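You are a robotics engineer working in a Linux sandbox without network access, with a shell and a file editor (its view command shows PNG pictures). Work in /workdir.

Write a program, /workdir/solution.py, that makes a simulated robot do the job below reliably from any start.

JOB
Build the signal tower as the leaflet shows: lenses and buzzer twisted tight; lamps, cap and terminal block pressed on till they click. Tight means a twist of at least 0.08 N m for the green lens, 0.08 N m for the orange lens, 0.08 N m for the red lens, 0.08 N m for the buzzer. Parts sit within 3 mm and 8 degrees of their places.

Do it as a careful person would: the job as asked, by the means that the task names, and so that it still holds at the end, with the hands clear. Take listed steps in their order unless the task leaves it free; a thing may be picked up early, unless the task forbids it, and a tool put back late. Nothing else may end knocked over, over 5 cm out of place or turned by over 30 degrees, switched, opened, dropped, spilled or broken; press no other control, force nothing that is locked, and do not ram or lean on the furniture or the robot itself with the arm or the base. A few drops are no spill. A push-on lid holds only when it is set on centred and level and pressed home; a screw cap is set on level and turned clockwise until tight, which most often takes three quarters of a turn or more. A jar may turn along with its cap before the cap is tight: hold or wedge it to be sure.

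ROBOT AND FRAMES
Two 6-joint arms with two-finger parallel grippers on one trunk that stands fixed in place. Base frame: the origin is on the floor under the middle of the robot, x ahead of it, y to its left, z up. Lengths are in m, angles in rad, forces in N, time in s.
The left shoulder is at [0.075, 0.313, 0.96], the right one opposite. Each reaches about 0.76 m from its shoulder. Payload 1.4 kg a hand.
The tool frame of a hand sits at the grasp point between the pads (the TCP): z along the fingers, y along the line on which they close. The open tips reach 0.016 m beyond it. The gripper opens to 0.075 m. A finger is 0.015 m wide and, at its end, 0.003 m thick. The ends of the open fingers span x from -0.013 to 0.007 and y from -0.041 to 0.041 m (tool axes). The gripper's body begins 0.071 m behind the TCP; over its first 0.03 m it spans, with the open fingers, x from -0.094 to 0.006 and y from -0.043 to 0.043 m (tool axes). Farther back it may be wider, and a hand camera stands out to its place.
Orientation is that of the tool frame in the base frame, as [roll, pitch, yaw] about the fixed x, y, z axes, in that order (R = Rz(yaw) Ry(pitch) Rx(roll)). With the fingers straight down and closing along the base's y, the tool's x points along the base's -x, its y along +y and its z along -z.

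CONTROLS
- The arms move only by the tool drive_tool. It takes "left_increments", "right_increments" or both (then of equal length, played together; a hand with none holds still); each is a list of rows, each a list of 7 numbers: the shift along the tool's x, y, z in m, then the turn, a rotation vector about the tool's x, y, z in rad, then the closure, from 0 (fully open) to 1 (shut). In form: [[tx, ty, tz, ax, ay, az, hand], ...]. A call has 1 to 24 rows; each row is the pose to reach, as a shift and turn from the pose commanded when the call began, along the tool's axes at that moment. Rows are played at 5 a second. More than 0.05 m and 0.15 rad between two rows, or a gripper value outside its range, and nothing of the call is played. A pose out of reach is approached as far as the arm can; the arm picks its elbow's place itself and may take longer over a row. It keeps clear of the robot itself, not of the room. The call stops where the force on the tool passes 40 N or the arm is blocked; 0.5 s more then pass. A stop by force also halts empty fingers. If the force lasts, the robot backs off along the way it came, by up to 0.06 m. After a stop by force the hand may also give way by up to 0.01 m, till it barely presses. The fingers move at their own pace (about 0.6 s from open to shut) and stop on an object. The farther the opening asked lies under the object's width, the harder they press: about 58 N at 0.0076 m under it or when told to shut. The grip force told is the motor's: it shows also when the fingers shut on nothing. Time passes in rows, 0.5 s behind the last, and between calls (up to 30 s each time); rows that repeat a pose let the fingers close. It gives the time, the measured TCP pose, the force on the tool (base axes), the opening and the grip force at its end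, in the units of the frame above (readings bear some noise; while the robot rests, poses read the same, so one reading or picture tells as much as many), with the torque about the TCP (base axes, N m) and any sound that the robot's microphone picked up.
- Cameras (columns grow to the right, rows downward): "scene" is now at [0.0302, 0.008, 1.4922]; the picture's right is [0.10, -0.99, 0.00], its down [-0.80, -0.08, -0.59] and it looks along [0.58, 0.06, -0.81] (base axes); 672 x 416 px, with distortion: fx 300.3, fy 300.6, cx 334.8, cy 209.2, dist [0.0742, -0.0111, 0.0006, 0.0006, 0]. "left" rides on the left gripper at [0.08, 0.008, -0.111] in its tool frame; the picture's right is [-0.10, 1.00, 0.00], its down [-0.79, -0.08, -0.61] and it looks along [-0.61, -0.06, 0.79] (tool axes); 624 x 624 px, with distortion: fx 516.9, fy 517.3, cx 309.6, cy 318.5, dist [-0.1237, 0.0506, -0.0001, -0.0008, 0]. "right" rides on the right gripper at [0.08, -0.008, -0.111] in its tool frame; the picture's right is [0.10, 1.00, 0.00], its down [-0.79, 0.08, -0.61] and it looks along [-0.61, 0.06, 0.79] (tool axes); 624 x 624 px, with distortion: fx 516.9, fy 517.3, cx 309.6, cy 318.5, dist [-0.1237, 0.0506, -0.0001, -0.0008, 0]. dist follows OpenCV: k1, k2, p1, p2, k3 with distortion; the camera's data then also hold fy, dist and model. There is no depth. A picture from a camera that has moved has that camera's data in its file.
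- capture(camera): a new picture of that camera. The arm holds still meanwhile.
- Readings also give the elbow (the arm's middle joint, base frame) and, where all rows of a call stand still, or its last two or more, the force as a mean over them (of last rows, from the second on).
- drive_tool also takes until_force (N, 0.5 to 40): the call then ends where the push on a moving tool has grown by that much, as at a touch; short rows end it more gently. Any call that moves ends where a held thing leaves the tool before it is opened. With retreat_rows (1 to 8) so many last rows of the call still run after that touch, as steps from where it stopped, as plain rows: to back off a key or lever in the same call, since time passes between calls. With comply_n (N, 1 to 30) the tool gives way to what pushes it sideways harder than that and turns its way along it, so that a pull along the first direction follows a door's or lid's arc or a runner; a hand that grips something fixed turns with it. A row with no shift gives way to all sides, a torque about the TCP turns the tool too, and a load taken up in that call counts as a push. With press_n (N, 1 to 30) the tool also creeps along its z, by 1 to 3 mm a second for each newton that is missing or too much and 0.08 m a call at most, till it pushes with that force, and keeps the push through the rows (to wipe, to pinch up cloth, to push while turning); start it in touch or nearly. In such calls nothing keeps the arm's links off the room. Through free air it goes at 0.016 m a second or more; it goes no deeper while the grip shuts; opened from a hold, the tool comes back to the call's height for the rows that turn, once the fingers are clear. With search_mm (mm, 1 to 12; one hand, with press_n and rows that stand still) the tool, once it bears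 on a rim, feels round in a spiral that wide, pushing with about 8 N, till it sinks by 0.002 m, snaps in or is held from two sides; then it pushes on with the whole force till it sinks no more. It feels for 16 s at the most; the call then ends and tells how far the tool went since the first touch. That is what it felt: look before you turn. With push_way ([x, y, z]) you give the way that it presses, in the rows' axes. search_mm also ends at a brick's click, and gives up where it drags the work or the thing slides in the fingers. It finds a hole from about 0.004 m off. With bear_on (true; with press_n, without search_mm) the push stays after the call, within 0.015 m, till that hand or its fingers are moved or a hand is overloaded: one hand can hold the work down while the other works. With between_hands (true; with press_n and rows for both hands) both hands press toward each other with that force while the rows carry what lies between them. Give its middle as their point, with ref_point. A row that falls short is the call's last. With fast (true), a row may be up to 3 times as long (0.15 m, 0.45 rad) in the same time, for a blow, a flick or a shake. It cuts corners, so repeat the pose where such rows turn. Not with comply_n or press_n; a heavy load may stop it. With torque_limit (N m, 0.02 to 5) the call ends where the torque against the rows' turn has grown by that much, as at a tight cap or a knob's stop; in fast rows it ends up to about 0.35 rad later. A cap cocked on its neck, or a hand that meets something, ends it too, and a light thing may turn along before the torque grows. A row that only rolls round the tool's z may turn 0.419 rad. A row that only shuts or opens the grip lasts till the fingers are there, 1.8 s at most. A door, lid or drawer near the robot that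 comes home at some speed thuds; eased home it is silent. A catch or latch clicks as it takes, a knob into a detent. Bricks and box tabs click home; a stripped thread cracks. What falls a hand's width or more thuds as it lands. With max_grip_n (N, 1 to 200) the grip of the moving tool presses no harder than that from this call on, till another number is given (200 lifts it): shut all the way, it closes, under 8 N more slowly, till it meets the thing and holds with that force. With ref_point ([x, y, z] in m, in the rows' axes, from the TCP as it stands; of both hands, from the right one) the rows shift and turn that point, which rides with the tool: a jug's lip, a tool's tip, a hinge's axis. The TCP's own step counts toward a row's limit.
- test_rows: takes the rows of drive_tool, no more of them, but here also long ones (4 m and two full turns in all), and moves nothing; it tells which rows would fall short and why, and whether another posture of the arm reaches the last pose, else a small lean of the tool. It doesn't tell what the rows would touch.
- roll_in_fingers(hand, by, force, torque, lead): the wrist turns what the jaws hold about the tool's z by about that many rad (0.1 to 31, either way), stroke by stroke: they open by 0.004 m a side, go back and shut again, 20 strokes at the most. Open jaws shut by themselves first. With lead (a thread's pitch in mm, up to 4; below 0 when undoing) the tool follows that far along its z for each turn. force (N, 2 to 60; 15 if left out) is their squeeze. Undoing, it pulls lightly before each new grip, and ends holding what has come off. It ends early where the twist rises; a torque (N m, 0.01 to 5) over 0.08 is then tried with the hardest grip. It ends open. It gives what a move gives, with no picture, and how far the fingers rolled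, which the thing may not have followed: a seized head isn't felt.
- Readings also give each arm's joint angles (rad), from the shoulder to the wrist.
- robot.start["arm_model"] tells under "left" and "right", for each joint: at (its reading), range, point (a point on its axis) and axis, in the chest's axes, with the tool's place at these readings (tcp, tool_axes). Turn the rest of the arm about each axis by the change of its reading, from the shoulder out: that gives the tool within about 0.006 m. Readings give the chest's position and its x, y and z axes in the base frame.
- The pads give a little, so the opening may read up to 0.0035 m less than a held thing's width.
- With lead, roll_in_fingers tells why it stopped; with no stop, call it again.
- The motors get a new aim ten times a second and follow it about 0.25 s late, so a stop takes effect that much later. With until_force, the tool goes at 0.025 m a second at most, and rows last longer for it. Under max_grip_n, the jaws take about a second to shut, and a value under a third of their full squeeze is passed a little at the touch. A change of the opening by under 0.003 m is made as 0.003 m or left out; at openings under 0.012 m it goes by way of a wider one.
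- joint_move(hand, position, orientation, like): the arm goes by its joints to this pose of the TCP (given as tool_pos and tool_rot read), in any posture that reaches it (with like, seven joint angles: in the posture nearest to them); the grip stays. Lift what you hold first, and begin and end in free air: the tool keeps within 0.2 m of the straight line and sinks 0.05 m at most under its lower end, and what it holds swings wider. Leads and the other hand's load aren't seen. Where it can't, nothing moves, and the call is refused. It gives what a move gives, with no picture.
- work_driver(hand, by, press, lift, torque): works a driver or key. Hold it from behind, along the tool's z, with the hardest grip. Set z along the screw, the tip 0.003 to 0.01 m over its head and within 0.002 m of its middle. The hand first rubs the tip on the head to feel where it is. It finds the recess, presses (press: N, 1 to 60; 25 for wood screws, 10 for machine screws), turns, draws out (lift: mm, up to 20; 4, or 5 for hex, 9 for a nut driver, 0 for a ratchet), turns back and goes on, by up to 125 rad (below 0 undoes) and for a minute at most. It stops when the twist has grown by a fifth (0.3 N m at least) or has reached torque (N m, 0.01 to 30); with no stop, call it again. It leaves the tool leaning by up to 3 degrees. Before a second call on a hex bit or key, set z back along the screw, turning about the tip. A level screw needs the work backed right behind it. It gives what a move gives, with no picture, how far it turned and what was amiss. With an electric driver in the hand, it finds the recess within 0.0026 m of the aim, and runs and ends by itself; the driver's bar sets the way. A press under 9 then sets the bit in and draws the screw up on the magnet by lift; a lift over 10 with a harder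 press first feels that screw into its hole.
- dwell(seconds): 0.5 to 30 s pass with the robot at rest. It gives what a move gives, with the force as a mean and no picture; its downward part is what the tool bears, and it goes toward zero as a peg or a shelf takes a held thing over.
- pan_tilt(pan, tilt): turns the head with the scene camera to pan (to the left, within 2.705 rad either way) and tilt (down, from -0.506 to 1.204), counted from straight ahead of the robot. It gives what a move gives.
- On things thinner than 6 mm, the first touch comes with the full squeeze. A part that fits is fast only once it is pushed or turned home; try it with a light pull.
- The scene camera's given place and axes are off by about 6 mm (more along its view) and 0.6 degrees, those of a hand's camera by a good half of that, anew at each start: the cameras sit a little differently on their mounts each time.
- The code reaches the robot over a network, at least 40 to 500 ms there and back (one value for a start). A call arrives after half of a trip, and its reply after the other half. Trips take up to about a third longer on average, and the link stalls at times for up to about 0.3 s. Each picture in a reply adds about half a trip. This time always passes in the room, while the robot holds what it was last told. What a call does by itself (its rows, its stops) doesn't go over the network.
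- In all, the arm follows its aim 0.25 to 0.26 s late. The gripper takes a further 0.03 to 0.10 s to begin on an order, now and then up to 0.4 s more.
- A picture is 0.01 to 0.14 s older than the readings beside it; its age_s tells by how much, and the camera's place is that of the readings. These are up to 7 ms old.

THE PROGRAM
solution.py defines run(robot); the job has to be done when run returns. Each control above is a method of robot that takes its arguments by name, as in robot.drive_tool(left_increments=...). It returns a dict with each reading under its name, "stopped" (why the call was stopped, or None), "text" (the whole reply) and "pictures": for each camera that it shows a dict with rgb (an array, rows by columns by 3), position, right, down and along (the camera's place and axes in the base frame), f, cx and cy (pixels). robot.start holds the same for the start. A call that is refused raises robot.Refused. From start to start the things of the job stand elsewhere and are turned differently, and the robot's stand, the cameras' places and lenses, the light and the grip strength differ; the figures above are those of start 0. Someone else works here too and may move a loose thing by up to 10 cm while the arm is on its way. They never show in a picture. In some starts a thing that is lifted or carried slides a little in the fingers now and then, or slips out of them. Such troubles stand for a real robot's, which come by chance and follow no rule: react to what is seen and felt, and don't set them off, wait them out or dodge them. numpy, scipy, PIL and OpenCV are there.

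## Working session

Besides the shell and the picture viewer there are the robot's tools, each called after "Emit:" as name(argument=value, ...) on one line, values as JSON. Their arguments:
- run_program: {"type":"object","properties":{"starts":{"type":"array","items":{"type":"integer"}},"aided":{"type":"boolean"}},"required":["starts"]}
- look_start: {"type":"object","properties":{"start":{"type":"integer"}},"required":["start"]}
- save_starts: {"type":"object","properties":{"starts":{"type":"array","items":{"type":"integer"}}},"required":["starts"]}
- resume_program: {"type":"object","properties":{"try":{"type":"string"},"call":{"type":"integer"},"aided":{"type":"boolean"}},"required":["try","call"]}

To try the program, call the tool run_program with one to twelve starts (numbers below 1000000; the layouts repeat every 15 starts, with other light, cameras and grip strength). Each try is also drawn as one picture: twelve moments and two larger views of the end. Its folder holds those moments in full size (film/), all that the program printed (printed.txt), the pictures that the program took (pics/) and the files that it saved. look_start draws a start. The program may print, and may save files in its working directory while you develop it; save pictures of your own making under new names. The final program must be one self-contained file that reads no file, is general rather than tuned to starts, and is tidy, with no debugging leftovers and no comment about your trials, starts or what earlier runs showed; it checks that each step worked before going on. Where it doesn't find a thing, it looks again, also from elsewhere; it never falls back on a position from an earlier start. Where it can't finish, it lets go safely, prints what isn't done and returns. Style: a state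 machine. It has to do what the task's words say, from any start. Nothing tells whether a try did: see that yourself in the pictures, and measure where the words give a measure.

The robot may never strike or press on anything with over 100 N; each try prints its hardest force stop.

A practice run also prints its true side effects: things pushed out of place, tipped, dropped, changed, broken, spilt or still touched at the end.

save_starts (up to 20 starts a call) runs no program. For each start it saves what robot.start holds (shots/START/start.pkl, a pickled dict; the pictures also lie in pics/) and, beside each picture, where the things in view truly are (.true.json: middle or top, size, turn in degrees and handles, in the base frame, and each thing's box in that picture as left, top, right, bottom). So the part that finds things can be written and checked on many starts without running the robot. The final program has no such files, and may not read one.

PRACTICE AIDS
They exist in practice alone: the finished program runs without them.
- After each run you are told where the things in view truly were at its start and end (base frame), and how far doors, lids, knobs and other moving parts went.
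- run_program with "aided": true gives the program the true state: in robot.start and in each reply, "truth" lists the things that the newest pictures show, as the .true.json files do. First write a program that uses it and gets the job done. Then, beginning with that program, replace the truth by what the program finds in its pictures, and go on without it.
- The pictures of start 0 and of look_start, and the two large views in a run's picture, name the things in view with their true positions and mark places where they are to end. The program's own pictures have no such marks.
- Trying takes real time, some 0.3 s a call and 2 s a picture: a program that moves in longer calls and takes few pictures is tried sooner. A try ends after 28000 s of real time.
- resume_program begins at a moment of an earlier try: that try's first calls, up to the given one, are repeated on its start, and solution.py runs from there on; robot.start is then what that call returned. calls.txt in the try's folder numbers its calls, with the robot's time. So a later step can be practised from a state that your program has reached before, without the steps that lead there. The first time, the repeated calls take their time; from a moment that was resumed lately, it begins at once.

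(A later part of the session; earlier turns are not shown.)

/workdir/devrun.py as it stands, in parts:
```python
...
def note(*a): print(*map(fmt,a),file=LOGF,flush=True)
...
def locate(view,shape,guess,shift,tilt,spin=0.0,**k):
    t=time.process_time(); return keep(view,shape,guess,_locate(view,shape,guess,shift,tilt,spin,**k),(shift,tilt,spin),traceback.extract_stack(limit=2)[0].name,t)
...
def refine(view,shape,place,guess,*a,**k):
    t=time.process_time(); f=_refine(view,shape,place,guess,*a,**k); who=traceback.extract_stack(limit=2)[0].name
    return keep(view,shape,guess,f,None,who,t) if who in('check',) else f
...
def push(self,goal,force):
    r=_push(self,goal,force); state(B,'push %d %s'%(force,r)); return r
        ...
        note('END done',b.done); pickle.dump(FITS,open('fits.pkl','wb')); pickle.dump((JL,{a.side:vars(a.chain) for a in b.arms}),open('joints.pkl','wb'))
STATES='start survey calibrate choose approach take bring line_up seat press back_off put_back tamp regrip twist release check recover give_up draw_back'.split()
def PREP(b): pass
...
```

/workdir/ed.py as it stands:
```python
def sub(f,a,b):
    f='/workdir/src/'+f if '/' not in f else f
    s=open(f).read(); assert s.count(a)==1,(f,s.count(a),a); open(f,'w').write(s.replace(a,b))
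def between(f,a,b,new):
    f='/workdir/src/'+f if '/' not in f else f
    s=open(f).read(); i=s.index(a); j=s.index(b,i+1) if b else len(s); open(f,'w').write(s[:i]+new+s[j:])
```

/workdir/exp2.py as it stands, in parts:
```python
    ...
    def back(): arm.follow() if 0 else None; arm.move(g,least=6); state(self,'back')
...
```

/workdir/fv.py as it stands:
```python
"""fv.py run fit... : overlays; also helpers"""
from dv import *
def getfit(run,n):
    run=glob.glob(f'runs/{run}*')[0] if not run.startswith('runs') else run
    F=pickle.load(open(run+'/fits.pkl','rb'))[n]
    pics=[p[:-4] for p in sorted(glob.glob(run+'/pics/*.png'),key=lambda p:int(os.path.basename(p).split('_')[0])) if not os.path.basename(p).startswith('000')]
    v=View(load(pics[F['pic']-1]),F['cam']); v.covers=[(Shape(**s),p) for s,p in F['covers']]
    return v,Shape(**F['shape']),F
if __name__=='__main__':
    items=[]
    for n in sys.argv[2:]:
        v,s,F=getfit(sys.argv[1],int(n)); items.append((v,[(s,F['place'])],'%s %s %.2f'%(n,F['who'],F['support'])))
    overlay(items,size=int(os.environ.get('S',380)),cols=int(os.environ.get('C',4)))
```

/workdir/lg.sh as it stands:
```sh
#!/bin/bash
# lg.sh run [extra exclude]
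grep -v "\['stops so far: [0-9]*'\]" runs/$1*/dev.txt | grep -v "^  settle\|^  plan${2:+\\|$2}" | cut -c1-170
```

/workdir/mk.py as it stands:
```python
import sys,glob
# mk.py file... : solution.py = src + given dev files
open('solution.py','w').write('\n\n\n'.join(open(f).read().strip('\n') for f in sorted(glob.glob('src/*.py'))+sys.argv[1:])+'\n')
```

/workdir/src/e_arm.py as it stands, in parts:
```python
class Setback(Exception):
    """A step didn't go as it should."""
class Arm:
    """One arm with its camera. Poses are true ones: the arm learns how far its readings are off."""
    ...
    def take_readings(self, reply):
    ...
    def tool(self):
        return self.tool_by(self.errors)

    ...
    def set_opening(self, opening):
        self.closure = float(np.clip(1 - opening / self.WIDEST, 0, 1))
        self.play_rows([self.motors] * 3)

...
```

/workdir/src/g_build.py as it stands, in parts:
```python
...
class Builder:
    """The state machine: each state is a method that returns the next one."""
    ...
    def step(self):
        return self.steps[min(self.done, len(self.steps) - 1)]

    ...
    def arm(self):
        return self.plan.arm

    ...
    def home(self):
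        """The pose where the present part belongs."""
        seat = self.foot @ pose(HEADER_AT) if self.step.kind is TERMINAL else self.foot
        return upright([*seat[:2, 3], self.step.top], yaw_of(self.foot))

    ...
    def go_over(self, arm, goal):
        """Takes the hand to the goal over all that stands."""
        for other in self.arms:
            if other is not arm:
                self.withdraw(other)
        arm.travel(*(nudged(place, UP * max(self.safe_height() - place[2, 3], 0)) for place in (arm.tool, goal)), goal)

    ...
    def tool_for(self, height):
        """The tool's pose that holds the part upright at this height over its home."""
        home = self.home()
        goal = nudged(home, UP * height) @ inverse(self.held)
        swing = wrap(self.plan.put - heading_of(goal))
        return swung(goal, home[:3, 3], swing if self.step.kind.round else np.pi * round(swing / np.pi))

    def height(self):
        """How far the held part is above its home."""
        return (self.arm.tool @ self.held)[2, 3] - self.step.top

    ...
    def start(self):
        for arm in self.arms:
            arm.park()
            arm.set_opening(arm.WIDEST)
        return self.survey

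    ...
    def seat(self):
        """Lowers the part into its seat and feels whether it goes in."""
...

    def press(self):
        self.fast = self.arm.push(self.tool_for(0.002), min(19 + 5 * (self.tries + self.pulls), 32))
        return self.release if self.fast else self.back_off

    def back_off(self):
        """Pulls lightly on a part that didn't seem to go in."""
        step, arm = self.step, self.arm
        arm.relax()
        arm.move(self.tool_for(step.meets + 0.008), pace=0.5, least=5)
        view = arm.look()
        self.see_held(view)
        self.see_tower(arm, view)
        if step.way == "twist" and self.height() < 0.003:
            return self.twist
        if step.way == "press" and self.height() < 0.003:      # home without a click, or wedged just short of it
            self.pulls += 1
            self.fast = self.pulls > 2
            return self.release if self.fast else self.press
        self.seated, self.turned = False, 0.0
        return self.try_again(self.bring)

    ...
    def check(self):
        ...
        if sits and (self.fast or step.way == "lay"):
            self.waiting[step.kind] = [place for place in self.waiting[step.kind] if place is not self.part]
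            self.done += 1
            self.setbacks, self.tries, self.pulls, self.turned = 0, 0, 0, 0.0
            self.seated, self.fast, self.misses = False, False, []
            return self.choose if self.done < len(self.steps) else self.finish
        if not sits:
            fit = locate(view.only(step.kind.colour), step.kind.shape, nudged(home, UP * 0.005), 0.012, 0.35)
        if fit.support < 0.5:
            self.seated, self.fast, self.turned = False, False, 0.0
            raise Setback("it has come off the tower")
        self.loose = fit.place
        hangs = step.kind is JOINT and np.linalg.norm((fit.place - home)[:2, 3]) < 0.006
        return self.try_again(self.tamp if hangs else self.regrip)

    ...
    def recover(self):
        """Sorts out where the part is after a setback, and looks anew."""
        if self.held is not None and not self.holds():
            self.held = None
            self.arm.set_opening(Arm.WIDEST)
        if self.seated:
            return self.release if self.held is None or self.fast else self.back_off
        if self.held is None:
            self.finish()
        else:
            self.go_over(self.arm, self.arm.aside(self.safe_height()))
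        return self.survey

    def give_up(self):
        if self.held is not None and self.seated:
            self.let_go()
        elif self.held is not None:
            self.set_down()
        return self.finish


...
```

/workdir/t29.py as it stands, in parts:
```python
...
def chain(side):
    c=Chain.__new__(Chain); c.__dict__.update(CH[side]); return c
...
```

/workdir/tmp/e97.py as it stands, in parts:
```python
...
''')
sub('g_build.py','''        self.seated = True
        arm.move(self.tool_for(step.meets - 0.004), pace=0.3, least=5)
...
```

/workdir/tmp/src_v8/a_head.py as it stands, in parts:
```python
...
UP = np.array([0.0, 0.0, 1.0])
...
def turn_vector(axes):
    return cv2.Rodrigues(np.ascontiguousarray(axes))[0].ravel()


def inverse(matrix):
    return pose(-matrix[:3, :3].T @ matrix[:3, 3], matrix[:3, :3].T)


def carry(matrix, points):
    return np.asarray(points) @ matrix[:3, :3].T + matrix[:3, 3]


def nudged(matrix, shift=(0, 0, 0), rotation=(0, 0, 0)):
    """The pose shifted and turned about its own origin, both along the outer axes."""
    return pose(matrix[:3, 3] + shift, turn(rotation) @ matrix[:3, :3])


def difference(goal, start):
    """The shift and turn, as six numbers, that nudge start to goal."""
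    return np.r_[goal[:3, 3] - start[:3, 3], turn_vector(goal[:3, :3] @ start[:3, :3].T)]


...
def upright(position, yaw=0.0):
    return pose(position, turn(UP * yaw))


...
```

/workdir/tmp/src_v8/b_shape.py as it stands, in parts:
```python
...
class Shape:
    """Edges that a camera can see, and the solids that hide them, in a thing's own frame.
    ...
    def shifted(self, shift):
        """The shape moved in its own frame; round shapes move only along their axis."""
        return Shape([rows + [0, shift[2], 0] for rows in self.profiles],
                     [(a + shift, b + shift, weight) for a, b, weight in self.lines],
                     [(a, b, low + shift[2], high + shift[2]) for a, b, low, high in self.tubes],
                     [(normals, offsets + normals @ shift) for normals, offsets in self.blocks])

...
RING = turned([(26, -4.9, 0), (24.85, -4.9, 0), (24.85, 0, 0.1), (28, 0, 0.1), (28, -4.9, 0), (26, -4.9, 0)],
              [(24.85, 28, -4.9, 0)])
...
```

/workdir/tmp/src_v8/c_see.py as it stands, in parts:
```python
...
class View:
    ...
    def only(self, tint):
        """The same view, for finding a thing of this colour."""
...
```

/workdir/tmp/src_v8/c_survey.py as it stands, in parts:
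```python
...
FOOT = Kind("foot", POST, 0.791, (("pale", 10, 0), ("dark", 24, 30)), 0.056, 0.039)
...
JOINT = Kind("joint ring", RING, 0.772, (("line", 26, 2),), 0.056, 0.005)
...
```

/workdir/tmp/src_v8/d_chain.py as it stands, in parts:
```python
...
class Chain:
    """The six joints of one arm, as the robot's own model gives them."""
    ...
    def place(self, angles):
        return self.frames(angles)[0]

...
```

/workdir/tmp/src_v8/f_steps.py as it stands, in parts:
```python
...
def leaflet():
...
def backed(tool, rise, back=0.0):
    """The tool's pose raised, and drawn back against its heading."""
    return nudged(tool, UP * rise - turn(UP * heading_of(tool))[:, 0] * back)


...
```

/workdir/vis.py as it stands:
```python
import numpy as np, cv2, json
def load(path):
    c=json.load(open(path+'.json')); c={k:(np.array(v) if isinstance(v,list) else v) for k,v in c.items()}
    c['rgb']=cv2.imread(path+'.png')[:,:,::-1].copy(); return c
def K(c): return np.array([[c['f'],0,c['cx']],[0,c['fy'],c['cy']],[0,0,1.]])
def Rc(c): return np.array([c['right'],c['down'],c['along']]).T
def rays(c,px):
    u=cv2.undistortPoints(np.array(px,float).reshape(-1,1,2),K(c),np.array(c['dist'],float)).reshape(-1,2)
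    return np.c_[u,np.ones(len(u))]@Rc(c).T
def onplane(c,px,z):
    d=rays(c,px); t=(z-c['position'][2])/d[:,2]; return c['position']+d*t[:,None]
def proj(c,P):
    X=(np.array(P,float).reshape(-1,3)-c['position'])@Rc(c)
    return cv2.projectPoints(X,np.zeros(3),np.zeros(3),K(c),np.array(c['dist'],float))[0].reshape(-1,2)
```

```bash
cd /workdir; ls runs/040_start144/pics | sed -n 38,50p; sed -n 200,210p runs/040_start144/calls.txt; python3 - <<'E'
import pickle,numpy as np,cv2,glob
exec(open('dv.py').read())
JL,ch=pickle.load(open('runs/040_start144/joints.pkl','rb'))
c=Chain.__new__(Chain); c.__dict__.update(ch['right'])
for j in JL:
    if 202<=j['call']<=205:
        print(j['call'],len(j['cmd']),[ (c.place(a)[:3,3]*1e3).round().tolist() for a in j['cmd'][::3]], (c.place(j['m1'])[:3,3]*1e3).round(), j['w'])
f=sorted(glob.glob('runs/040_start144/pics/*scene.png'))
print(f)
im=cv2.imread(f[-1]); cv2.imwrite('tmp/a.png',cv2.resize(im[120:330,220:560],None,fx=4,fy=4,interpolation=cv2.INTER_CUBIC))
E
```

```text
061_right.png
070_right.json
070_right.png
074_right.json
074_right.png
077_right.json
077_right.png
080_right.json
080_right.png
090_right.json
090_right.png
094_right.json
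094_right.png
200 421.6 s drive_tool
201 423.5 s drive_tool
202 425.6 s drive_tool
203 431.2 s drive_tool
204 436.1 s drive_tool
205 437.6 s drive_tool
206 438.9 s drive_tool
207 440.4 s joint_move
208 441.7 s pan_tilt
209 441.9 s capture
210 460.4 s drive_tool
202 7 [[364.0, -213.0, 786.0], [364.0, -213.0, 803.0], [363.0, -214.0, 809.0]] [ 362. -215.  807.] 0.0546
204 42 [[363.0, -214.0, 810.0], [365.0, -214.0, 819.0], [366.0, -213.0, 839.0], [365.0, -214.0, 868.0], [371.0, -209.0, 895.0], [399.0, -187.0, 904.0], [427.0, -161.0, 910.0], [452.0, -133.0, 913.0], [474.0, -104.0, 912.0], [490.0, -76.0, 909.0], [501.0, -50.0, 904.0], [508.0, -30.0, 899.0], [510.0, -23.0, 881.0], [510.0, -23.0, 868.0]] [510. -25. 869.] 0.0398
205 3 [[510.0, -25.0, 869.0]] [509. -25. 867.] 0.0748
['runs/040_start144/pics/000_scene.png', 'runs/040_start144/pics/007_scene.png', 'runs/040_start144/pics/245_scene.png']
```

View /workdir/tmp/a.png

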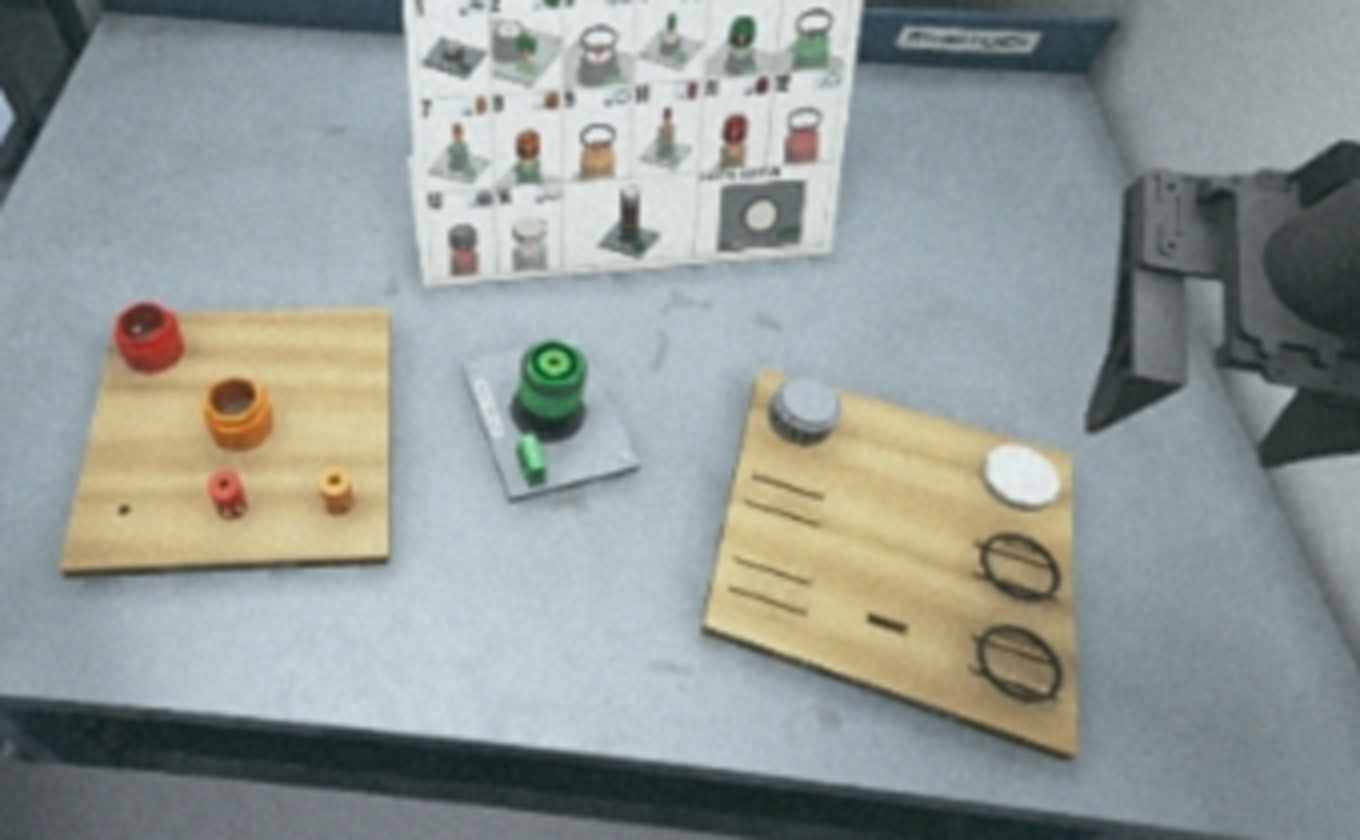

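```bash
cd /workdir; for f in $(grep -l "left the tool\|doesn't show in the fingers" runs/0[234]*/dev.txt); do echo "== $f"; grep -B30 "XX.*left the tool\|XX.*show in the fingers" $f | grep "^##\|left the tool\|^    take\|XX" | tail -4 | cut -c1-40,100-200; done 2>&1 | tail -130
```

```text
== runs/023_start55/dev.txt
    take [46.1 -147.8 -118.8|0.3 0.8 -14
## bring 11 buzzer call 472 foot [446.8 
  !! 473 drive_tool ['stopped in row 10 se is now the'] tool [490.7 16.3 802.1] w 0.0377
  XX bring 11 buzzer Setback('the left aeft the tool; the commanded pose is now the measured
== runs/025_start60/dev.txt
  XX draw_back 0 terminal block Setback(
## recover 0 terminal block call 41 foot
  !! 42 drive_tool ['stopped in row 6 (l is now the ']
  XX recover 0 terminal block Setback('t thing left the tool; the commanded pose is now the measured 
== runs/025_start63/dev.txt
== runs/033_start102/dev.txt
    take [160.7 -267.1 -121.3|-0.5 0.9 -
## bring 11 buzzer call 455 foot [482.6 
  !! 456 drive_tool ['stopped in row 8 (se is now the'] tool [636.5 -174.7 798.2] w 0.04
  XX bring 11 buzzer Setback('the right left the tool; the commanded pose is now the measure
== runs/033_start106/dev.txt
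    take [-67.1 283.7 -41.0|0.0 0.6 35.1
## bring 6 orange lens call 244 foot [52
  !! 245 drive_tool ['heard: thud', 'stohe commanded pose is now the'] tool [458.3 374.4 807.2] w 0.0343
  XX bring 6 orange lens Setback('the leng left the tool; the commanded pose is now the measured
== runs/034_start110/dev.txt
## recover 0 terminal block call 148 foo
## survey 0 terminal block call 150 foot
## bring 0 terminal block call 152 foot 
  XX bring 0 terminal block Setback("it 
== runs/035_start131/dev.txt
    take [-35.8 -204.5 -118.8|-0.5 1.1 -
## bring 11 buzzer call 478 foot [571.3 
  !! 479 drive_tool ['stopped in row 13 ose is now th'] tool [524.6 -129.2 798.0] w 0.0301
  XX bring 11 buzzer Setback('the right  left the tool; the commanded pose is now the measur
== runs/036_start137/dev.txt
    take [32.3 -193.0 -117.2|-0.4 0.6 -1
## bring 11 buzzer call 472 foot [505.4 
  !! 473 drive_tool ['stopped in row 8 (se is now the'] tool [532.2 -154.0 803.2] w 0.0254
  XX bring 11 buzzer Setback('the right left the tool; the commanded pose is now the measure
== runs/036_start138/dev.txt
    take [-44.4 -191.6 -118.1|-0.4 1.0 -
## bring 11 buzzer call 459 foot [556.3 
  !! 460 drive_tool ['heard: thud', 'stothe commanded pose is now th'] tool [503.2 -181.9 800.1] w 0.0099
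  XX bring 11 buzzer Setback('the right  left the tool; the commanded pose is now the measur
== runs/040_start144/dev.txt
    take [-150.7 -182.4 -26.8|-0.1 0.4 1
## bring 4 joint ring call 202 foot [519
  !! 204 drive_tool ['stopped in row 18 ose is now th'] tool [470.2 -121.3 906.0] w 0.0398
  XX bring 4 joint ring Setback('the riging left the tool; the commanded pose is now the measur
```

```bash
cd /workdir; cat > t63.py <<'E'
from fv import *
from multiprocessing import Pool
STEPS=leaflet()
def tower(count,xy):
    parts=[(FOOT,FOOT.top)]+[(s.kind,s.top) for s in STEPS[1:count]]
    top=max(h for _,h in parts)
    return sum((k.shape.shifted(UP*(h-top)) for k,h in parts),Shape()),upright([*xy,top])
def one(run):
    try: F=pickle.load(open(run+'/fits.pkl','rb'))
    except Exception: return []
    out=[]
    for k in range(1,13):
        fs=[f for f in F if f['who']=='check' and f['step']==k-1] if k>1 else [f for f in F if f['who']=='see_tower' and f['step']==0][3:4]
        if not fs: continue
        f=fs[-1]; v,s,_=getfit(run,f['n']); v.covers=v.covers[:1]
        st=STEPS[k]; xy=f['place'][:2,3]; home=upright([*xy,st.top]); a=None
        if st.kind is JOINT:
            shape,top=tower(k+1,xy); off=locate(v,shape,top,0.006,0.04).place@inverse(top)
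            v.covers.append((tower(k,xy)[0],off@tower(k,xy)[1])); home=off@home
            a=refine(v,RING,home,home,[0.001]*3+[0.02]*3)
        else: a=locate(v.only(st.kind.colour),st.kind.shape,home,0.008,0.05)
        b=locate(v.only(st.kind.colour),st.kind.shape,nudged(home,UP*0.005),0.012,0.35)
        out.append((k,a.support,difference(a.place,home)[2],b.support,difference(b.place,home)[2],run,f['n']))
    return out
runs=sorted(glob.glob('runs/040_*'))+sorted(glob.glob('runs/036_*'))
with Pool(4) as p:
    R=[r for o in p.map(one,runs) for r in o]
for k in range(1,13):
    r=[x for x in R if x[0]==k]
    print(k,STEPS[k].kind.name,'near',np.sort([x[1] for x in r])[::-1][:6],'wide',[(round(x[3],2),round(x[4]*1e3)) for x in sorted(r,key=lambda x:-x[3])[:6]])
E
time python3 t63.py | sed 's/np.float64//g'
```

```text
1 joint ring near [0.39 0.34 0.32 0.32 0.27 0.27] wide [((0.36), 6), ((0.35), 4), ((0.35), 6), ((0.3), 0), ((0.09), 4), ((0.06), 3)]
2 green lamp near [0. 0. 0. 0. 0. 0.] wide [((0.0), 4), ((0.0), 13), ((0.0), 5), ((0.0), 11), ((0.0), 15), ((0.0), 17)]
3 green lens near [0.35 0.29 0.28 0.26 0.21 0.2 ] wide [((0.47), -6), ((0.41), 0), ((0.4), -10), ((0.37), -6), ((0.36), -12), ((0.35), -7)]
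4 joint ring near [0.36 0.35 0.33 0.33 0.32 0.29] wide [((0.6), -4), ((0.56), -2), ((0.53), -5), ((0.42), 1), ((0.27), -2), ((0.24), 2)]
5 orange lamp near [0. 0. 0. 0. 0. 0.] wide [((0.0), 8), ((0.0), -13), ((0.0), 1), ((0.0), -8), ((0.0), 14), ((0.0), 12)]
6 orange lens near [0.07 0.07 0.06 0.06 0.06 0.06] wide [((0.12), -8), ((0.07), -9), ((0.06), -7), ((0.06), -7), ((0.06), -7), ((0.06), -8)]
7 joint ring near [0.38 0.33 0.33 0.3  0.29 0.28] wide [((0.37), -6), ((0.0), 5), ((0.0), 0), ((0.0), 7), ((0.0), -2), ((0.0), -1)]
8 red lamp near [0. 0. 0. 0. 0. 0.] wide [((0.0), 4), ((0.0), 12), ((0.0), 8), ((0.0), 5), ((0.0), 7), ((0.0), -5)]
9 red lens near [0.36 0.33 0.32 0.31 0.28 0.26] wide [((0.34), -9), ((0.32), -5), ((0.3), -8), ((0.29), -5), ((0.29), -6), ((0.27), -9)]
10 joint ring near [0.42 0.39 0.35 0.33 0.33 0.32] wide [((0.22), 9), ((0.13), 0), ((0.07), -5), ((0.03), 4), ((0.0), 6), ((0.0), -1)]
11 buzzer near [0.51 0.51 0.51 0.49 0.47 0.46] wide [((0.57), 10), ((0.53), 5), ((0.52), -6), ((0.51), 7), ((0.5), -5), ((0.49), 19)]
12 cap near [0.57 0.55 0.53 0.53 0.52 0.51] wide [((0.72), -11), ((0.72), -13), ((0.7), -12), ((0.69), -12), ((0.68), -12), ((0.67), -11)]
real	2m59.035s
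user	5m32.227s
sys	0m12.296s
```

```bash
cd /workdir; cat > tmp/e98.py <<'E'
from ed import *
between('g_build.py','''    def press(self):''','''    def back_off(self):''','''    def press(self):
        """Pushes the part home, harder each time as long as it is nearly there."""
        for force in range(min(19 + 6 * (self.tries + self.pulls), 31), 32, 6):
            self.fast = self.arm.push(self.tool_for(0.002), force)
            if self.fast or self.height() > 0.0035:
                break
        return self.release if self.fast else self.back_off

''')
sub('g_build.py','''        if fit.support < 0.5:
            self.seated, self.fast, self.turned = False, False, 0.0
            raise Setback("it has come off the tower")
''','''        if fit.support < 0.58 or fit.place[2, 3] < home[2, 3] - doubt:
            self.seated, self.fast, self.turned = False, False, 0.0
            raise Setback("it isn't on the tower")
''')
sub('g_build.py','''            self.arm.set_opening(Arm.WIDEST)
        if self.seated:
''','''            self.arm.set_opening(Arm.WIDEST)
            if not self.seated and np.linalg.norm((self.arm.tool - self.home())[:2, 3]) < 0.06:
                return self.look_on_tower
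        if self.seated:
''')
sub('g_build.py','''    def give_up(self):''','''    def look_on_tower(self):
        """Takes the hand to where it sees whether a part that slipped out has dropped onto its seat."""
        step, self.seated = self.step, True
        grasp = step.grasp(self.home(), self.plan.put, self.plan.pitch)
        self.go_over(self.arm, backed(grasp, step.tips + step.meets + 0.015, 0.015))
        return self.check

    def give_up(self):''')
E
PYTHONPATH=. python3 tmp/e98.py; sed -i "s/give_up draw_back'/give_up draw_back look_on_tower'/" devrun.py
echo "wide check fits in ordinary flow:"; for f in runs/0[234]*/dev.txt; do awk -v f=$f '/^## /{n=0; st=$0} /fit [0-9]* check/{n++; l=$0; if ((st ~ /ring/ && n==3) || (st !~ /ring/ && n==2)) print f, substr(st,1,26), l}' $f; done | grep -v 040_start144 | cut -c6-150 | tail -30; ls exp*.py
```

```text
wide check fits in ordinary flow:
023_start46/dev.txt ## check 10 joint ring cal   fit 149 check [1.9 2.7 1.3|-10.3 7.4 0.0] sup 0.89 sc 0.57 n 149 0.9s
028_start74/dev.txt ## check 0 terminal block    fit 29 check [-0.4 0.4 -2.7|1.1 1.4 -0.0] sup 0.79 sc 0.50 n 151 0.5s
034_start110/dev.txt ## check 0 terminal block    fit 20 check [0.1 1.0 -4.4|1.5 -2.8 -0.0] sup 0.79 sc 0.50 n 140 0.3s
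036_start124/dev.txt ## check 0 terminal block    fit 56 check [-7.1 -16.3 -10.2|11.9 -7.3 -0.0] sup 0.58 sc 0.41 n 121 0.4s
exp.py
exp2.py
exp3.py
exp4.py
exp5.py
exp6.py
exp7.py
exp8.py
exp9.py
```

```bash
cd /workdir; cat > exp10.py <<'E'

# dev test of the recovery: the program itself opens the fingers during a carry
DROP=dict(at=None,done=set())
_bring=Builder.bring
def bring(self):
    k=self.step.kind
    if self.done not in DROP['done'] and k.width>0.05:
        DROP['done'].add(self.done); u=DROP['rng'].random()
        DROP['at']=None if u<0.3 else DROP['rng'].uniform(0.8,1.0) if u<0.75 else DROP['rng'].uniform(0.15,0.75)
    try: return _bring(self)
    finally: DROP['at']=None
Builder.bring=bring
_rows2=Arm.play_rows
def play_rows2(self,commands,**k):
    if DROP['at'] is not None and self is B.arm and len(commands)>12:
        n=min(int(DROP['at']*len(commands)),len(commands)-2); DROP['at']=None
        first=max(0,n-20)
        if first: _rows2(self,commands[:first])
        cs=commands[first:n+2]; back=inverse(self.aim_pose); places=[self.chain.place(a) for a in cs]
        rows=[[*carry(back,p[:3,3]),*turn_vector(back[:3,:3]@p[:3,:3]),1.0 if i<len(cs)-3 else 0.0] for i,p in enumerate(places)]
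        r=self.robot.drive_tool(**{self.side+'_increments':np.array(rows).tolist()}); self.closure=0.0
        self.aim,self.aim_pose=cs[-1],places[-1]; self.take_readings(r)
        note('  >> DROP',B.done,B.step.kind.name,'at',(self.tool@B.held)[:3,3]-B.home()[:3,3])
        raise Setback('test drop')
    _rows2(self,commands,**k)
Arm.play_rows=play_rows2
def PREP(b): DROP['rng']=np.random.default_rng(int(abs(b.robot.start['left_tool_pos'][0])*1e4)+int(b.robot.start['pictures']['left']['rgb'][::7,::7].sum()))
E
python3 mk.py devrun.py exp10.py; python3 -c "import solution"
```

```text
(no output)
```

Emit:
run_program(starts=[1,2,3,5,6,9])

```text
start 1: the program ran to its end; ended at 440 s after 177 calls; force stops 0; side effects: none; picture: runs/041_start1/film.png
truly, at the start (base frame, m): tower foot middle [0.527, 0.091, 0.765], turned -75.0 degrees; joint ring middle [0.362, -0.21, 0.769], turned -63.0 degrees; joint ring middle [0.441, -0.367, 0.769], turned -63.0 degrees; joint ring middle [0.433, -0.174, 0.769], turned -63.0 degrees; joint ring middle [0.512, -0.331, 0.769], turned -63.0 degrees; green lamp middle [0.384, 0.463, 0.774], turned -91.0 degrees; green lens middle [0.546, 0.285, 0.781], turned -91.0 degrees; orange lamp middle [0.381, 0.287, 0.774], turned -91.0 degrees; orange lens middle [0.462, 0.374, 0.781], turned -91.0 degrees; red lamp middle [0.382, 0.375, 0.774], turned -91.0 degrees; red lens middle [0.549, 0.46, 0.781], turned -91.0 degrees; buzzer middle [0.509, -0.136, 0.776], turned -63.0 degrees; tower cap middle [0.588, -0.293, 0.767], turned -63.0 degrees; terminal block middle [0.401, -0.288, 0.765], turned -63.0 degrees; tower parts board middle [0.462, 0.374, 0.75], turned -91.0 degrees; tower fittings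 board middle [0.473, -0.252, 0.753], turned -63.0 degrees
truly, at the end (base frame, m): tower foot middle [0.527, 0.091, 0.765], turned -75.0 degrees; joint ring middle [0.362, -0.21, 0.769], turned -63.0 degrees; joint ring middle [0.441, -0.367, 0.769], turned -63.0 degrees; joint ring middle [0.527, 0.09, 0.782], turned -52.0 degrees; joint ring middle [0.512, -0.331, 0.769], turned -63.0 degrees; green lamp middle [0.527, 0.091, 0.805], turned -142.0 degrees; green lens middle [0.612, 0.127, 0.761], turned -45.0 degrees; orange lamp middle [0.381, 0.287, 0.774], turned -91.0 degrees; orange lens middle [0.462, 0.374, 0.781], turned -91.0 degrees; red lamp middle [0.382, 0.375, 0.774], turned -91.0 degrees; red lens middle [0.549, 0.46, 0.781], turned -91.0 degrees; buzzer middle [0.509, -0.136, 0.776], turned -63.0 degrees; tower cap middle [0.588, -0.293, 0.767], turned -63.0 degrees; terminal block middle [0.508, 0.032, 0.768], turned -75.0 degrees; tower parts board middle [0.462, 0.374, 0.75], turned -91.0 degrees; tower fittings board middle [0.473, -0.252, 0.753], turned -63.0 degrees
joint ring: test drop
green lens: it isn't where it was
green lens: test drop
green lens: it isn't on the tower
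green lens: it isn't where it was
green lens: it isn't where it was
green lens: it isn't where it was
green lens: it isn't where it was
green lens: it isn't where it was
Not done: green lens, joint ring, orange lamp, orange lens, joint ring, red lamp, red lens, joint ring, buzzer, cap

start 2: the program ran to its end; ended at 526 s after 213 calls; force stops 0; side effects: none; picture: runs/041_start2/film.png
truly, at the start (base frame, m): tower foot middle [0.506, 0.043, 0.765], turned -104.0 degrees; joint ring middle [0.382, -0.191, 0.769], turned -74.0 degrees; joint ring middle [0.429, -0.36, 0.769], turned -74.0 degrees; joint ring middle [0.46, -0.169, 0.769], turned -74.0 degrees; joint ring middle [0.506, -0.339, 0.769], turned -74.0 degrees; green lamp middle [0.382, 0.385, 0.774], turned -91.0 degrees; green lens middle [0.545, 0.206, 0.781], turned -91.0 degrees; orange lamp middle [0.38, 0.209, 0.774], turned -91.0 degrees; orange lens middle [0.461, 0.295, 0.781], turned -91.0 degrees; red lamp middle [0.381, 0.297, 0.774], turned -91.0 degrees; red lens middle [0.547, 0.382, 0.781], turned -91.0 degrees; buzzer middle [0.541, -0.146, 0.776], turned -74.0 degrees; tower cap middle [0.588, -0.316, 0.767], turned -74.0 degrees; terminal block middle [0.406, -0.275, 0.765], turned -74.0 degrees; tower fittings board middle [0.483, -0.254, 0.753], turned -74.0 degrees; tower parts board middle [0.461, 0.295, 0.75], turned -91.0 degrees
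truly, at the end (base frame, m): tower foot middle [0.506, 0.043, 0.765], turned -104.0 degrees; joint ring middle [0.382, -0.191, 0.769], turned -74.0 degrees; joint ring middle [0.429, -0.36, 0.769], turned -74.0 degrees; joint ring middle [0.506, 0.043, 0.782], turned -54.0 degrees; joint ring middle [0.506, -0.339, 0.769], turned -74.0 degrees; green lamp middle [0.506, 0.043, 0.805], turned -136.0 degrees; green lens middle [0.668, 0.135, 0.768], turned 5.0 degrees; orange lamp middle [0.38, 0.209, 0.774], turned -91.0 degrees; orange lens middle [0.461, 0.295, 0.781], turned -91.0 degrees; red lamp middle [0.381, 0.297, 0.774], turned -91.0 degrees; red lens middle [0.547, 0.382, 0.781], turned -91.0 degrees; buzzer middle [0.541, -0.146, 0.776], turned -74.0 degrees; tower cap middle [0.588, -0.316, 0.767], turned -74.0 degrees; terminal block middle [0.46, 0.001, 0.768], turned -105.0 degrees; tower fittings board middle [0.483, -0.254, 0.753], turned -74.0 degrees; tower parts board middle [0.461, 0.295, 0.75], turned -91.0 degrees
joint ring: test drop
green lens: test drop
green lens: it isn't where it was
green lens: it isn't where it was
green lens: it isn't where it was
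green lens: it isn't where it was
green lens: it isn't where it was
green lens: it isn't where it was
green lens: it isn't where it was
Not done: green lens, joint ring, orange lamp, orange lens, joint ring, red lamp, red lens, joint ring, buzzer, cap

start 3: the program ran to its end; ended at 1324 s after 642 calls; force stops 0; side effects: none; picture: runs/041_start3/film.png
truly, at the start (base frame, m): tower foot middle [0.555, 0.013, 0.765], turned -5.0 degrees; joint ring middle [0.363, -0.243, 0.769], turned -66.0 degrees; joint ring middle [0.433, -0.404, 0.769], turned -66.0 degrees; joint ring middle [0.436, -0.211, 0.769], turned -66.0 degrees; joint ring middle [0.506, -0.373, 0.769], turned -66.0 degrees; green lamp middle [0.463, 0.366, 0.774], turned -85.0 degrees; green lens middle [0.641, 0.204, 0.781], turned -85.0 degrees; orange lamp middle [0.477, 0.19, 0.774], turned -85.0 degrees; red lamp middle [0.47, 0.278, 0.774], turned -85.0 degrees; red lens middle [0.627, 0.379, 0.781], turned -85.0 degrees; buzzer middle [0.514, -0.177, 0.776], turned -66.0 degrees; terminal block middle [0.398, -0.324, 0.765], turned -66.0 degrees; tower fittings board middle [0.471, -0.292, 0.753], turned -66.0 degrees; tower parts board middle [0.549, 0.285, 0.75], turned -85.0 degrees
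truly, at the end (base frame, m): tower foot middle [0.555, 0.014, 0.765], turned -6.0 degrees; joint ring middle [0.555, 0.014, 0.782], turned -58.0 degrees; joint ring middle [0.555, 0.014, 0.894], turned -3.0 degrees; joint ring middle [0.555, 0.013, 0.82], turned -70.0 degrees; joint ring middle [0.555, 0.014, 0.857], turned -28.0 degrees; green lens middle [0.555, 0.014, 0.807], turned 74.0 degrees; orange lens middle [0.555, 0.014, 0.844], turned 64.0 degrees; red lamp middle [0.555, 0.014, 0.879], turned -112.0 degrees; red lens middle [0.555, 0.014, 0.881], turned 57.0 degrees; buzzer middle [0.555, 0.014, 0.913], turned 131.0 degrees; tower cap middle [0.555, 0.014, 0.93], turned -30.0 degrees; terminal block middle [0.603, -0.026, 0.768], turned -6.0 degrees; tower fittings board middle [0.471, -0.292, 0.753], turned -66.0 degrees; tower parts board middle [0.549, 0.285, 0.75], turned -85.0 degrees
joint ring: test drop
joint ring: it isn't on the tower
green lens: test drop
green lens: it isn't home
joint ring: test drop
joint ring: the fingers didn't shut on it
orange lens: test drop
orange lens: it isn't home
red lens: test drop
buzzer: test drop
The tower is built.

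start 5: the program ran to its end; ended at 1104 s after 488 calls; force stops 0; side effects: none; picture: runs/041_start5/film.png
truly, at the start (base frame, m): tower foot middle [0.502, 0.197, 0.765], turned 89.0 degrees; joint ring middle [0.355, 0.052, 0.769], turned -99.0 degrees; joint ring middle [0.327, -0.122, 0.769], turned -99.0 degrees; joint ring middle [0.434, 0.039, 0.769], turned -99.0 degrees; joint ring middle [0.406, -0.134, 0.769], turned -99.0 degrees; green lamp middle [0.418, 0.546, 0.774], turned -89.0 degrees; green lens middle [0.585, 0.371, 0.781], turned -89.0 degrees; orange lamp middle [0.42, 0.37, 0.774], turned -89.0 degrees; orange lens middle [0.499, 0.458, 0.781], turned -89.0 degrees; red lamp middle [0.419, 0.458, 0.774], turned -89.0 degrees; red lens middle [0.583, 0.547, 0.781], turned -89.0 degrees; buzzer middle [0.518, 0.026, 0.776], turned -99.0 degrees; tower cap middle [0.49, -0.148, 0.767], turned -99.0 degrees; terminal block middle [0.341, -0.035, 0.765], turned -99.0 degrees; tower parts board middle [0.499, 0.458, 0.75], turned -89.0 degrees; tower fittings board middle [0.42, -0.048, 0.753], turned -99.0 degrees
truly, at the end (base frame, m): tower foot middle [0.501, 0.197, 0.765], turned 87.0 degrees; joint ring middle [0.501, 0.198, 0.82], turned -48.0 degrees; joint ring middle [0.502, 0.197, 0.857], turned 5.0 degrees; joint ring middle [0.501, 0.197, 0.782], turned -107.0 degrees; joint ring middle [0.495, 0.058, 0.779], turned -72.0 degrees; green lens middle [0.501, 0.197, 0.807], turned 66.0 degrees; orange lens middle [0.501, 0.197, 0.844], turned 58.0 degrees; red lamp middle [0.501, 0.198, 0.879], turned -127.0 degrees; red lens middle [0.501, 0.197, 0.881], turned 59.0 degrees; buzzer middle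 [0.518, 0.026, 0.776], turned -99.0 degrees; tower cap middle [0.49, -0.148, 0.767], turned -99.0 degrees; terminal block middle [0.538, 0.247, 0.768], turned -94.0 degrees; tower parts board middle [0.499, 0.458, 0.75], turned -90.0 degrees; tower fittings board middle [0.42, -0.048, 0.753], turned -99.0 degrees
joint ring: test drop
green lens: test drop
green lens: it isn't home
joint ring: test drop
orange lens: test drop
orange lens: it isn't home
joint ring: test drop
joint ring: it isn't where it was
red lens: test drop
red lens: it isn't home
red lens: it isn't home
joint ring: no arm reaches both it and its place
joint ring: it isn't where it was
joint ring: it isn't where it was
joint ring: it isn't where it was
joint ring: it isn't where it was
joint ring: it isn't where it was
joint ring: it isn't where it was
joint ring: it isn't where it was
Not done: joint ring, buzzer, cap

start 6: the program ran to its end; ended at 503 s after 221 calls; force stops 0; side effects: none; picture: runs/041_start6/film.png
truly, at the start (base frame, m): tower foot middle [0.521, 0.022, 0.765], turned 3.0 degrees; joint ring middle [0.415, -0.26, 0.769], turned -76.0 degrees; joint ring middle [0.459, -0.431, 0.769], turned -76.0 degrees; joint ring middle [0.493, -0.24, 0.769], turned -76.0 degrees; joint ring middle [0.537, -0.411, 0.769], turned -76.0 degrees; green lamp middle [0.453, 0.415, 0.774], turned -102.0 degrees; green lens middle [0.576, 0.207, 0.781], turned -102.0 degrees; orange lamp middle [0.415, 0.243, 0.774], turned -102.0 degrees; orange lens middle [0.512, 0.311, 0.781], turned -102.0 degrees; red lamp middle [0.434, 0.329, 0.774], turned -102.0 degrees; red lens middle [0.614, 0.379, 0.781], turned -102.0 degrees; buzzer middle [0.575, -0.219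, 0.776], turned -76.0 degrees; tower cap middle [0.619, -0.39, 0.767], turned -76.0 degrees; terminal block middle [0.437, -0.345, 0.765], turned -76.0 degrees; tower parts board middle [0.512, 0.311, 0.75], turned -102.0 degrees; tower fittings board middle [0.515, -0.325, 0.753], turned -76.0 degrees
truly, at the end (base frame, m): tower foot middle [0.521, 0.022, 0.765], turned 3.0 degrees; joint ring middle [0.415, -0.26, 0.769], turned -76.0 degrees; joint ring middle [0.459, -0.431, 0.769], turned -76.0 degrees; joint ring middle [0.521, 0.022, 0.782], turned -59.0 degrees; joint ring middle [0.537, -0.411, 0.769], turned -76.0 degrees; green lamp middle [0.521, 0.022, 0.805], turned -151.0 degrees; green lens middle [0.567, 0.135, 0.761], turned 31.0 degrees; orange lamp middle [0.415, 0.243, 0.774], turned -102.0 degrees; orange lens middle [0.512, 0.311, 0.781], turned -102.0 degrees; red lamp middle [0.434, 0.329, 0.774], turned -102.0 degrees; red lens middle [0.614, 0.379, 0.781], turned -102.0 degrees; buzzer middle [0.575, -0.219, 0.776], turned -76.0 degrees; tower cap middle [0.619, -0.39, 0.767], turned -76.0 degrees; terminal block middle [0.575, -0.009, 0.768], turned 3.0 degrees; tower fittings board middle [0.515, -0.325, 0.753], turned -76.0 degrees; tower parts board middle [0.512, 0.311, 0.75], turned -102.0 degrees
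joint ring: test drop
green lens: test drop
green lens: it isn't on the tower
green lens: it isn't where it was
green lens: it isn't where it was
green lens: it isn't where it was
green lens: it isn't where it was
green lens: it isn't where it was
green lens: it isn't where it was
Not done: green lens, joint ring, orange lamp, orange lens, joint ring, red lamp, red lens, joint ring, buzzer, cap

start 9: the program ran to its end; ended at 1224 s after 559 calls; force stops 0; side effects: none; picture: runs/041_start9/film.png
truly, at the start (base frame, m): tower foot middle [0.517, -0.036, 0.765], turned -157.0 degrees; joint ring middle [0.366, -0.216, 0.769], turned -104.0 degrees; joint ring middle [0.323, -0.387, 0.769], turned -104.0 degrees; joint ring middle [0.444, -0.236, 0.769], turned -104.0 degrees; joint ring middle [0.4, -0.406, 0.769], turned -104.0 degrees; green lamp middle [0.378, 0.309, 0.774], turned -82.0 degrees; green lens middle [0.566, 0.158, 0.781], turned -82.0 degrees; orange lamp middle [0.402, 0.135, 0.774], turned -82.0 degrees; orange lens middle [0.469, 0.233, 0.781], turned -82.0 degrees; red lamp middle [0.39, 0.222, 0.774], turned -82.0 degrees; red lens middle [0.541, 0.332, 0.781], turned -82.0 degrees; buzzer middle [0.526, -0.257, 0.776], turned -104.0 degrees; tower cap middle [0.483, -0.427, 0.767], turned -104.0 degrees; terminal block middle [0.345, -0.301, 0.765], turned -104.0 degrees; tower parts board middle [0.469, 0.233, 0.75], turned -82.0 degrees; tower fittings board middle [0.422, -0.321, 0.753], turned -104.0 degrees
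truly, at the end (base frame, m): tower foot middle [0.516, -0.035, 0.765], turned -159.0 degrees; joint ring middle [0.516, -0.035, 0.82], turned -115.0 degrees; joint ring middle [0.516, -0.035, 0.894], turned -33.0 degrees; joint ring middle [0.516, -0.035, 0.782], turned -63.0 degrees; joint ring middle [0.516, -0.036, 0.857], turned -59.0 degrees; green lens middle [0.516, -0.035, 0.807], turned 72.0 degrees; orange lens middle [0.516, -0.035, 0.844], turned 70.0 degrees; red lamp middle [0.516, -0.035, 0.879], turned -105.0 degrees; red lens middle [0.516, -0.035, 0.881], turned 58.0 degrees; buzzer middle [0.516, -0.035, 0.913], turned 101.0 degrees; tower cap middle [0.516, -0.035, 0.93], turned -58.0 degrees; terminal block middle [0.455, -0.022, 0.768], turned 21.0 degrees; tower fittings board middle [0.422, -0.321, 0.753], turned -104.0 degrees; tower parts board middle [0.469, 0.233, 0.75], turned -82.0 degrees; bench scale middle [0.15, 0.8, 0.869], turned 180.0 degrees
joint ring: test drop
green lens: test drop
orange lens: test drop
orange lens: it isn't home
red lens: test drop
red lens: it isn't home
joint ring: test drop
The tower is built.
```

```bash
cd /workdir; for s in 1 6; do bash lg.sh 041_start$s | awk '/DROP 3/{f=1} f' | head -36; done; python3 - <<'E'
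import cv2,glob,numpy as np
ims=[]
for s in (1,2,6,5):
    f=sorted(glob.glob(f'runs/041_start{s}/pics/*scene.png'))[-1]
    ims.append(cv2.resize(cv2.imread(f)[120:290,230:460],None,fx=3.3,fy=3.3,interpolation=cv2.INTER_CUBIC))
cv2.imwrite('tmp/a.png',np.vstack([np.hstack(ims[:2]),np.hstack(ims[2:])]))
E
```

```text
  >> DROP 3 green lens at [0.6 0.7 64.3]
  XX bring 3 green lens Setback('test drop')
## recover 3 green lens call 127 foot [538.7 89.7]
## look_on_tower 3 green lens call 128 foot [538.7 89.7]
## check 3 green lens call 129 foot [538.7 89.7]
  fit 42 check [25.6 -8.5 -3.2|-0.9 -4.3 0.0] sup 0.00 sc 0.04 n 414 0.6s
  fit 43 check [-0.1 0.4 0.3|-1.7 0.3 0.0] sup 0.00 sc 0.03 n 474 0.7s
  XX check 3 green lens Setback("it isn't on the tower")
## recover 3 green lens call 130 foot [538.7 89.7]
## survey 3 green lens call 132 foot [538.7 89.7]
  scene pic 34
## choose 3 green lens call 134 foot [540.5 90.9]
## approach 3 green lens call 134 foot [540.5 90.9]
  fit 44 see_part [6.3 -0.5 -19.5|2.0 10.2 -0.0] sup 0.56 sc 0.33 n 373 1.0s
  fit 45 see_part [0.1 -0.1 -0.0|0.8 0.4 -0.1] sup 0.46 sc 0.29 n 437 0.4s
  XX approach 3 green lens Setback("it isn't where it was")
## recover 3 green lens call 139 foot [540.5 90.9]
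## survey 3 green lens call 141 foot [540.5 90.9]
  scene pic 37
## choose 3 green lens call 143 foot [538.7 89.6]
## approach 3 green lens call 143 foot [538.7 89.6]
  fit 46 see_part [6.9 1.8 -16.9|0.6 7.6 0.0] sup 0.52 sc 0.34 n 377 0.8s
  fit 47 see_part [7.9 3.1 -18.0|-2.7 11.2 0.0] sup 0.53 sc 0.36 n 320 1.2s
  XX approach 3 green lens Setback("it isn't where it was")
## recover 3 green lens call 148 foot [538.7 89.6]
## survey 3 green lens call 150 foot [538.7 89.6]
  scene pic 40
## choose 3 green lens call 152 foot [539.6 91.2]
## approach 3 green lens call 152 foot [539.6 91.2]
  fit 48 see_part [0.6 2.4 -18.5|-0.8 -9.7 -0.0] sup 0.52 sc 0.34 n 392 0.8s
  fit 49 see_part [2.8 1.9 -17.9|0.7 -4.8 0.0] sup 0.54 sc 0.36 n 330 1.0s
  XX approach 3 green lens Setback("it isn't where it was")
## recover 3 green lens call 157 foot [539.6 91.2]
## survey 3 green lens call 159 foot [539.6 91.2]
  scene pic 43
## choose 3 green lens call 161 foot [536.1 92.2]
  >> DROP 3 green lens at [1.7 0.4 78.1]
  XX bring 3 green lens Setback('test drop')
## recover 3 green lens call 156 foot [521.6 22.8]
## look_on_tower 3 green lens call 157 foot [521.6 22.8]
## check 3 green lens call 158 foot [521.6 22.8]
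  fit 53 check [0.5 0.5 -6.2|-1.1 -1.2 0.0] sup 0.09 sc 0.06 n 413 0.3s
  fit 54 check [17.8 1.2 -16.6|-5.7 19.4 0.0] sup 0.12 sc 0.07 n 390 0.4s
  XX check 3 green lens Setback("it isn't on the tower")
## recover 3 green lens call 159 foot [521.6 22.8]
## survey 3 green lens call 161 foot [521.6 22.8]
  scene pic 38
## choose 3 green lens call 163 foot [519.4 23.8]
## approach 3 green lens call 163 foot [519.4 23.8]
  fit 55 see_part [11.6 3.4 -9.8|4.2 8.6 -0.0] sup 0.45 sc 0.31 n 353 0.9s
  fit 56 see_part [10.8 1.4 -16.4|-0.7 -9.8 0.0] sup 0.54 sc 0.36 n 306 0.6s
  XX approach 3 green lens Setback("it isn't where it was")
## recover 3 green lens call 168 foot [519.4 23.8]
## survey 3 green lens call 170 foot [519.4 23.8]
  scene pic 41
## choose 3 green lens call 172 foot [520.3 22.9]
## approach 3 green lens call 172 foot [520.3 22.9]
  fit 57 see_part [15.8 1.0 -15.4|3.1 7.3 0.0] sup 0.48 sc 0.31 n 345 0.7s
  fit 58 see_part [9.1 2.3 -17.5|-0.3 -9.2 0.0] sup 0.57 sc 0.36 n 307 0.9s
  fit 59 see_part [-6.6 2.5 5.4|1.5 0.4 0.2] sup 0.49 sc 0.29 n 413 0.4s
  XX approach 3 green lens Setback("it isn't where it was")
## recover 3 green lens call 179 foot [520.3 22.9]
## survey 3 green lens call 181 foot [520.3 22.9]
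  scene pic 45
## choose 3 green lens call 183 foot [516.8 27.1]
## approach 3 green lens call 183 foot [516.8 27.1]
  fit 60 see_part [7.9 2.5 -10.3|2.6 4.2 0.0] sup 0.49 sc 0.30 n 355 1.0s
  fit 61 see_part [8.2 -0.1 -16.9|-0.3 -9.9 -0.0] sup 0.55 sc 0.35 n 322 1.0s
  fit 62 see_part [-5.9 2.5 5.0|1.7 0.9 0.3] sup 0.50 sc 0.30 n 416 0.3s
  XX approach 3 green lens Setback("it isn't where it was")
## recover 3 green lens call 190 foot [516.8 27.1]
## survey 3 green lens call 192 foot [516.8 27.1]
```

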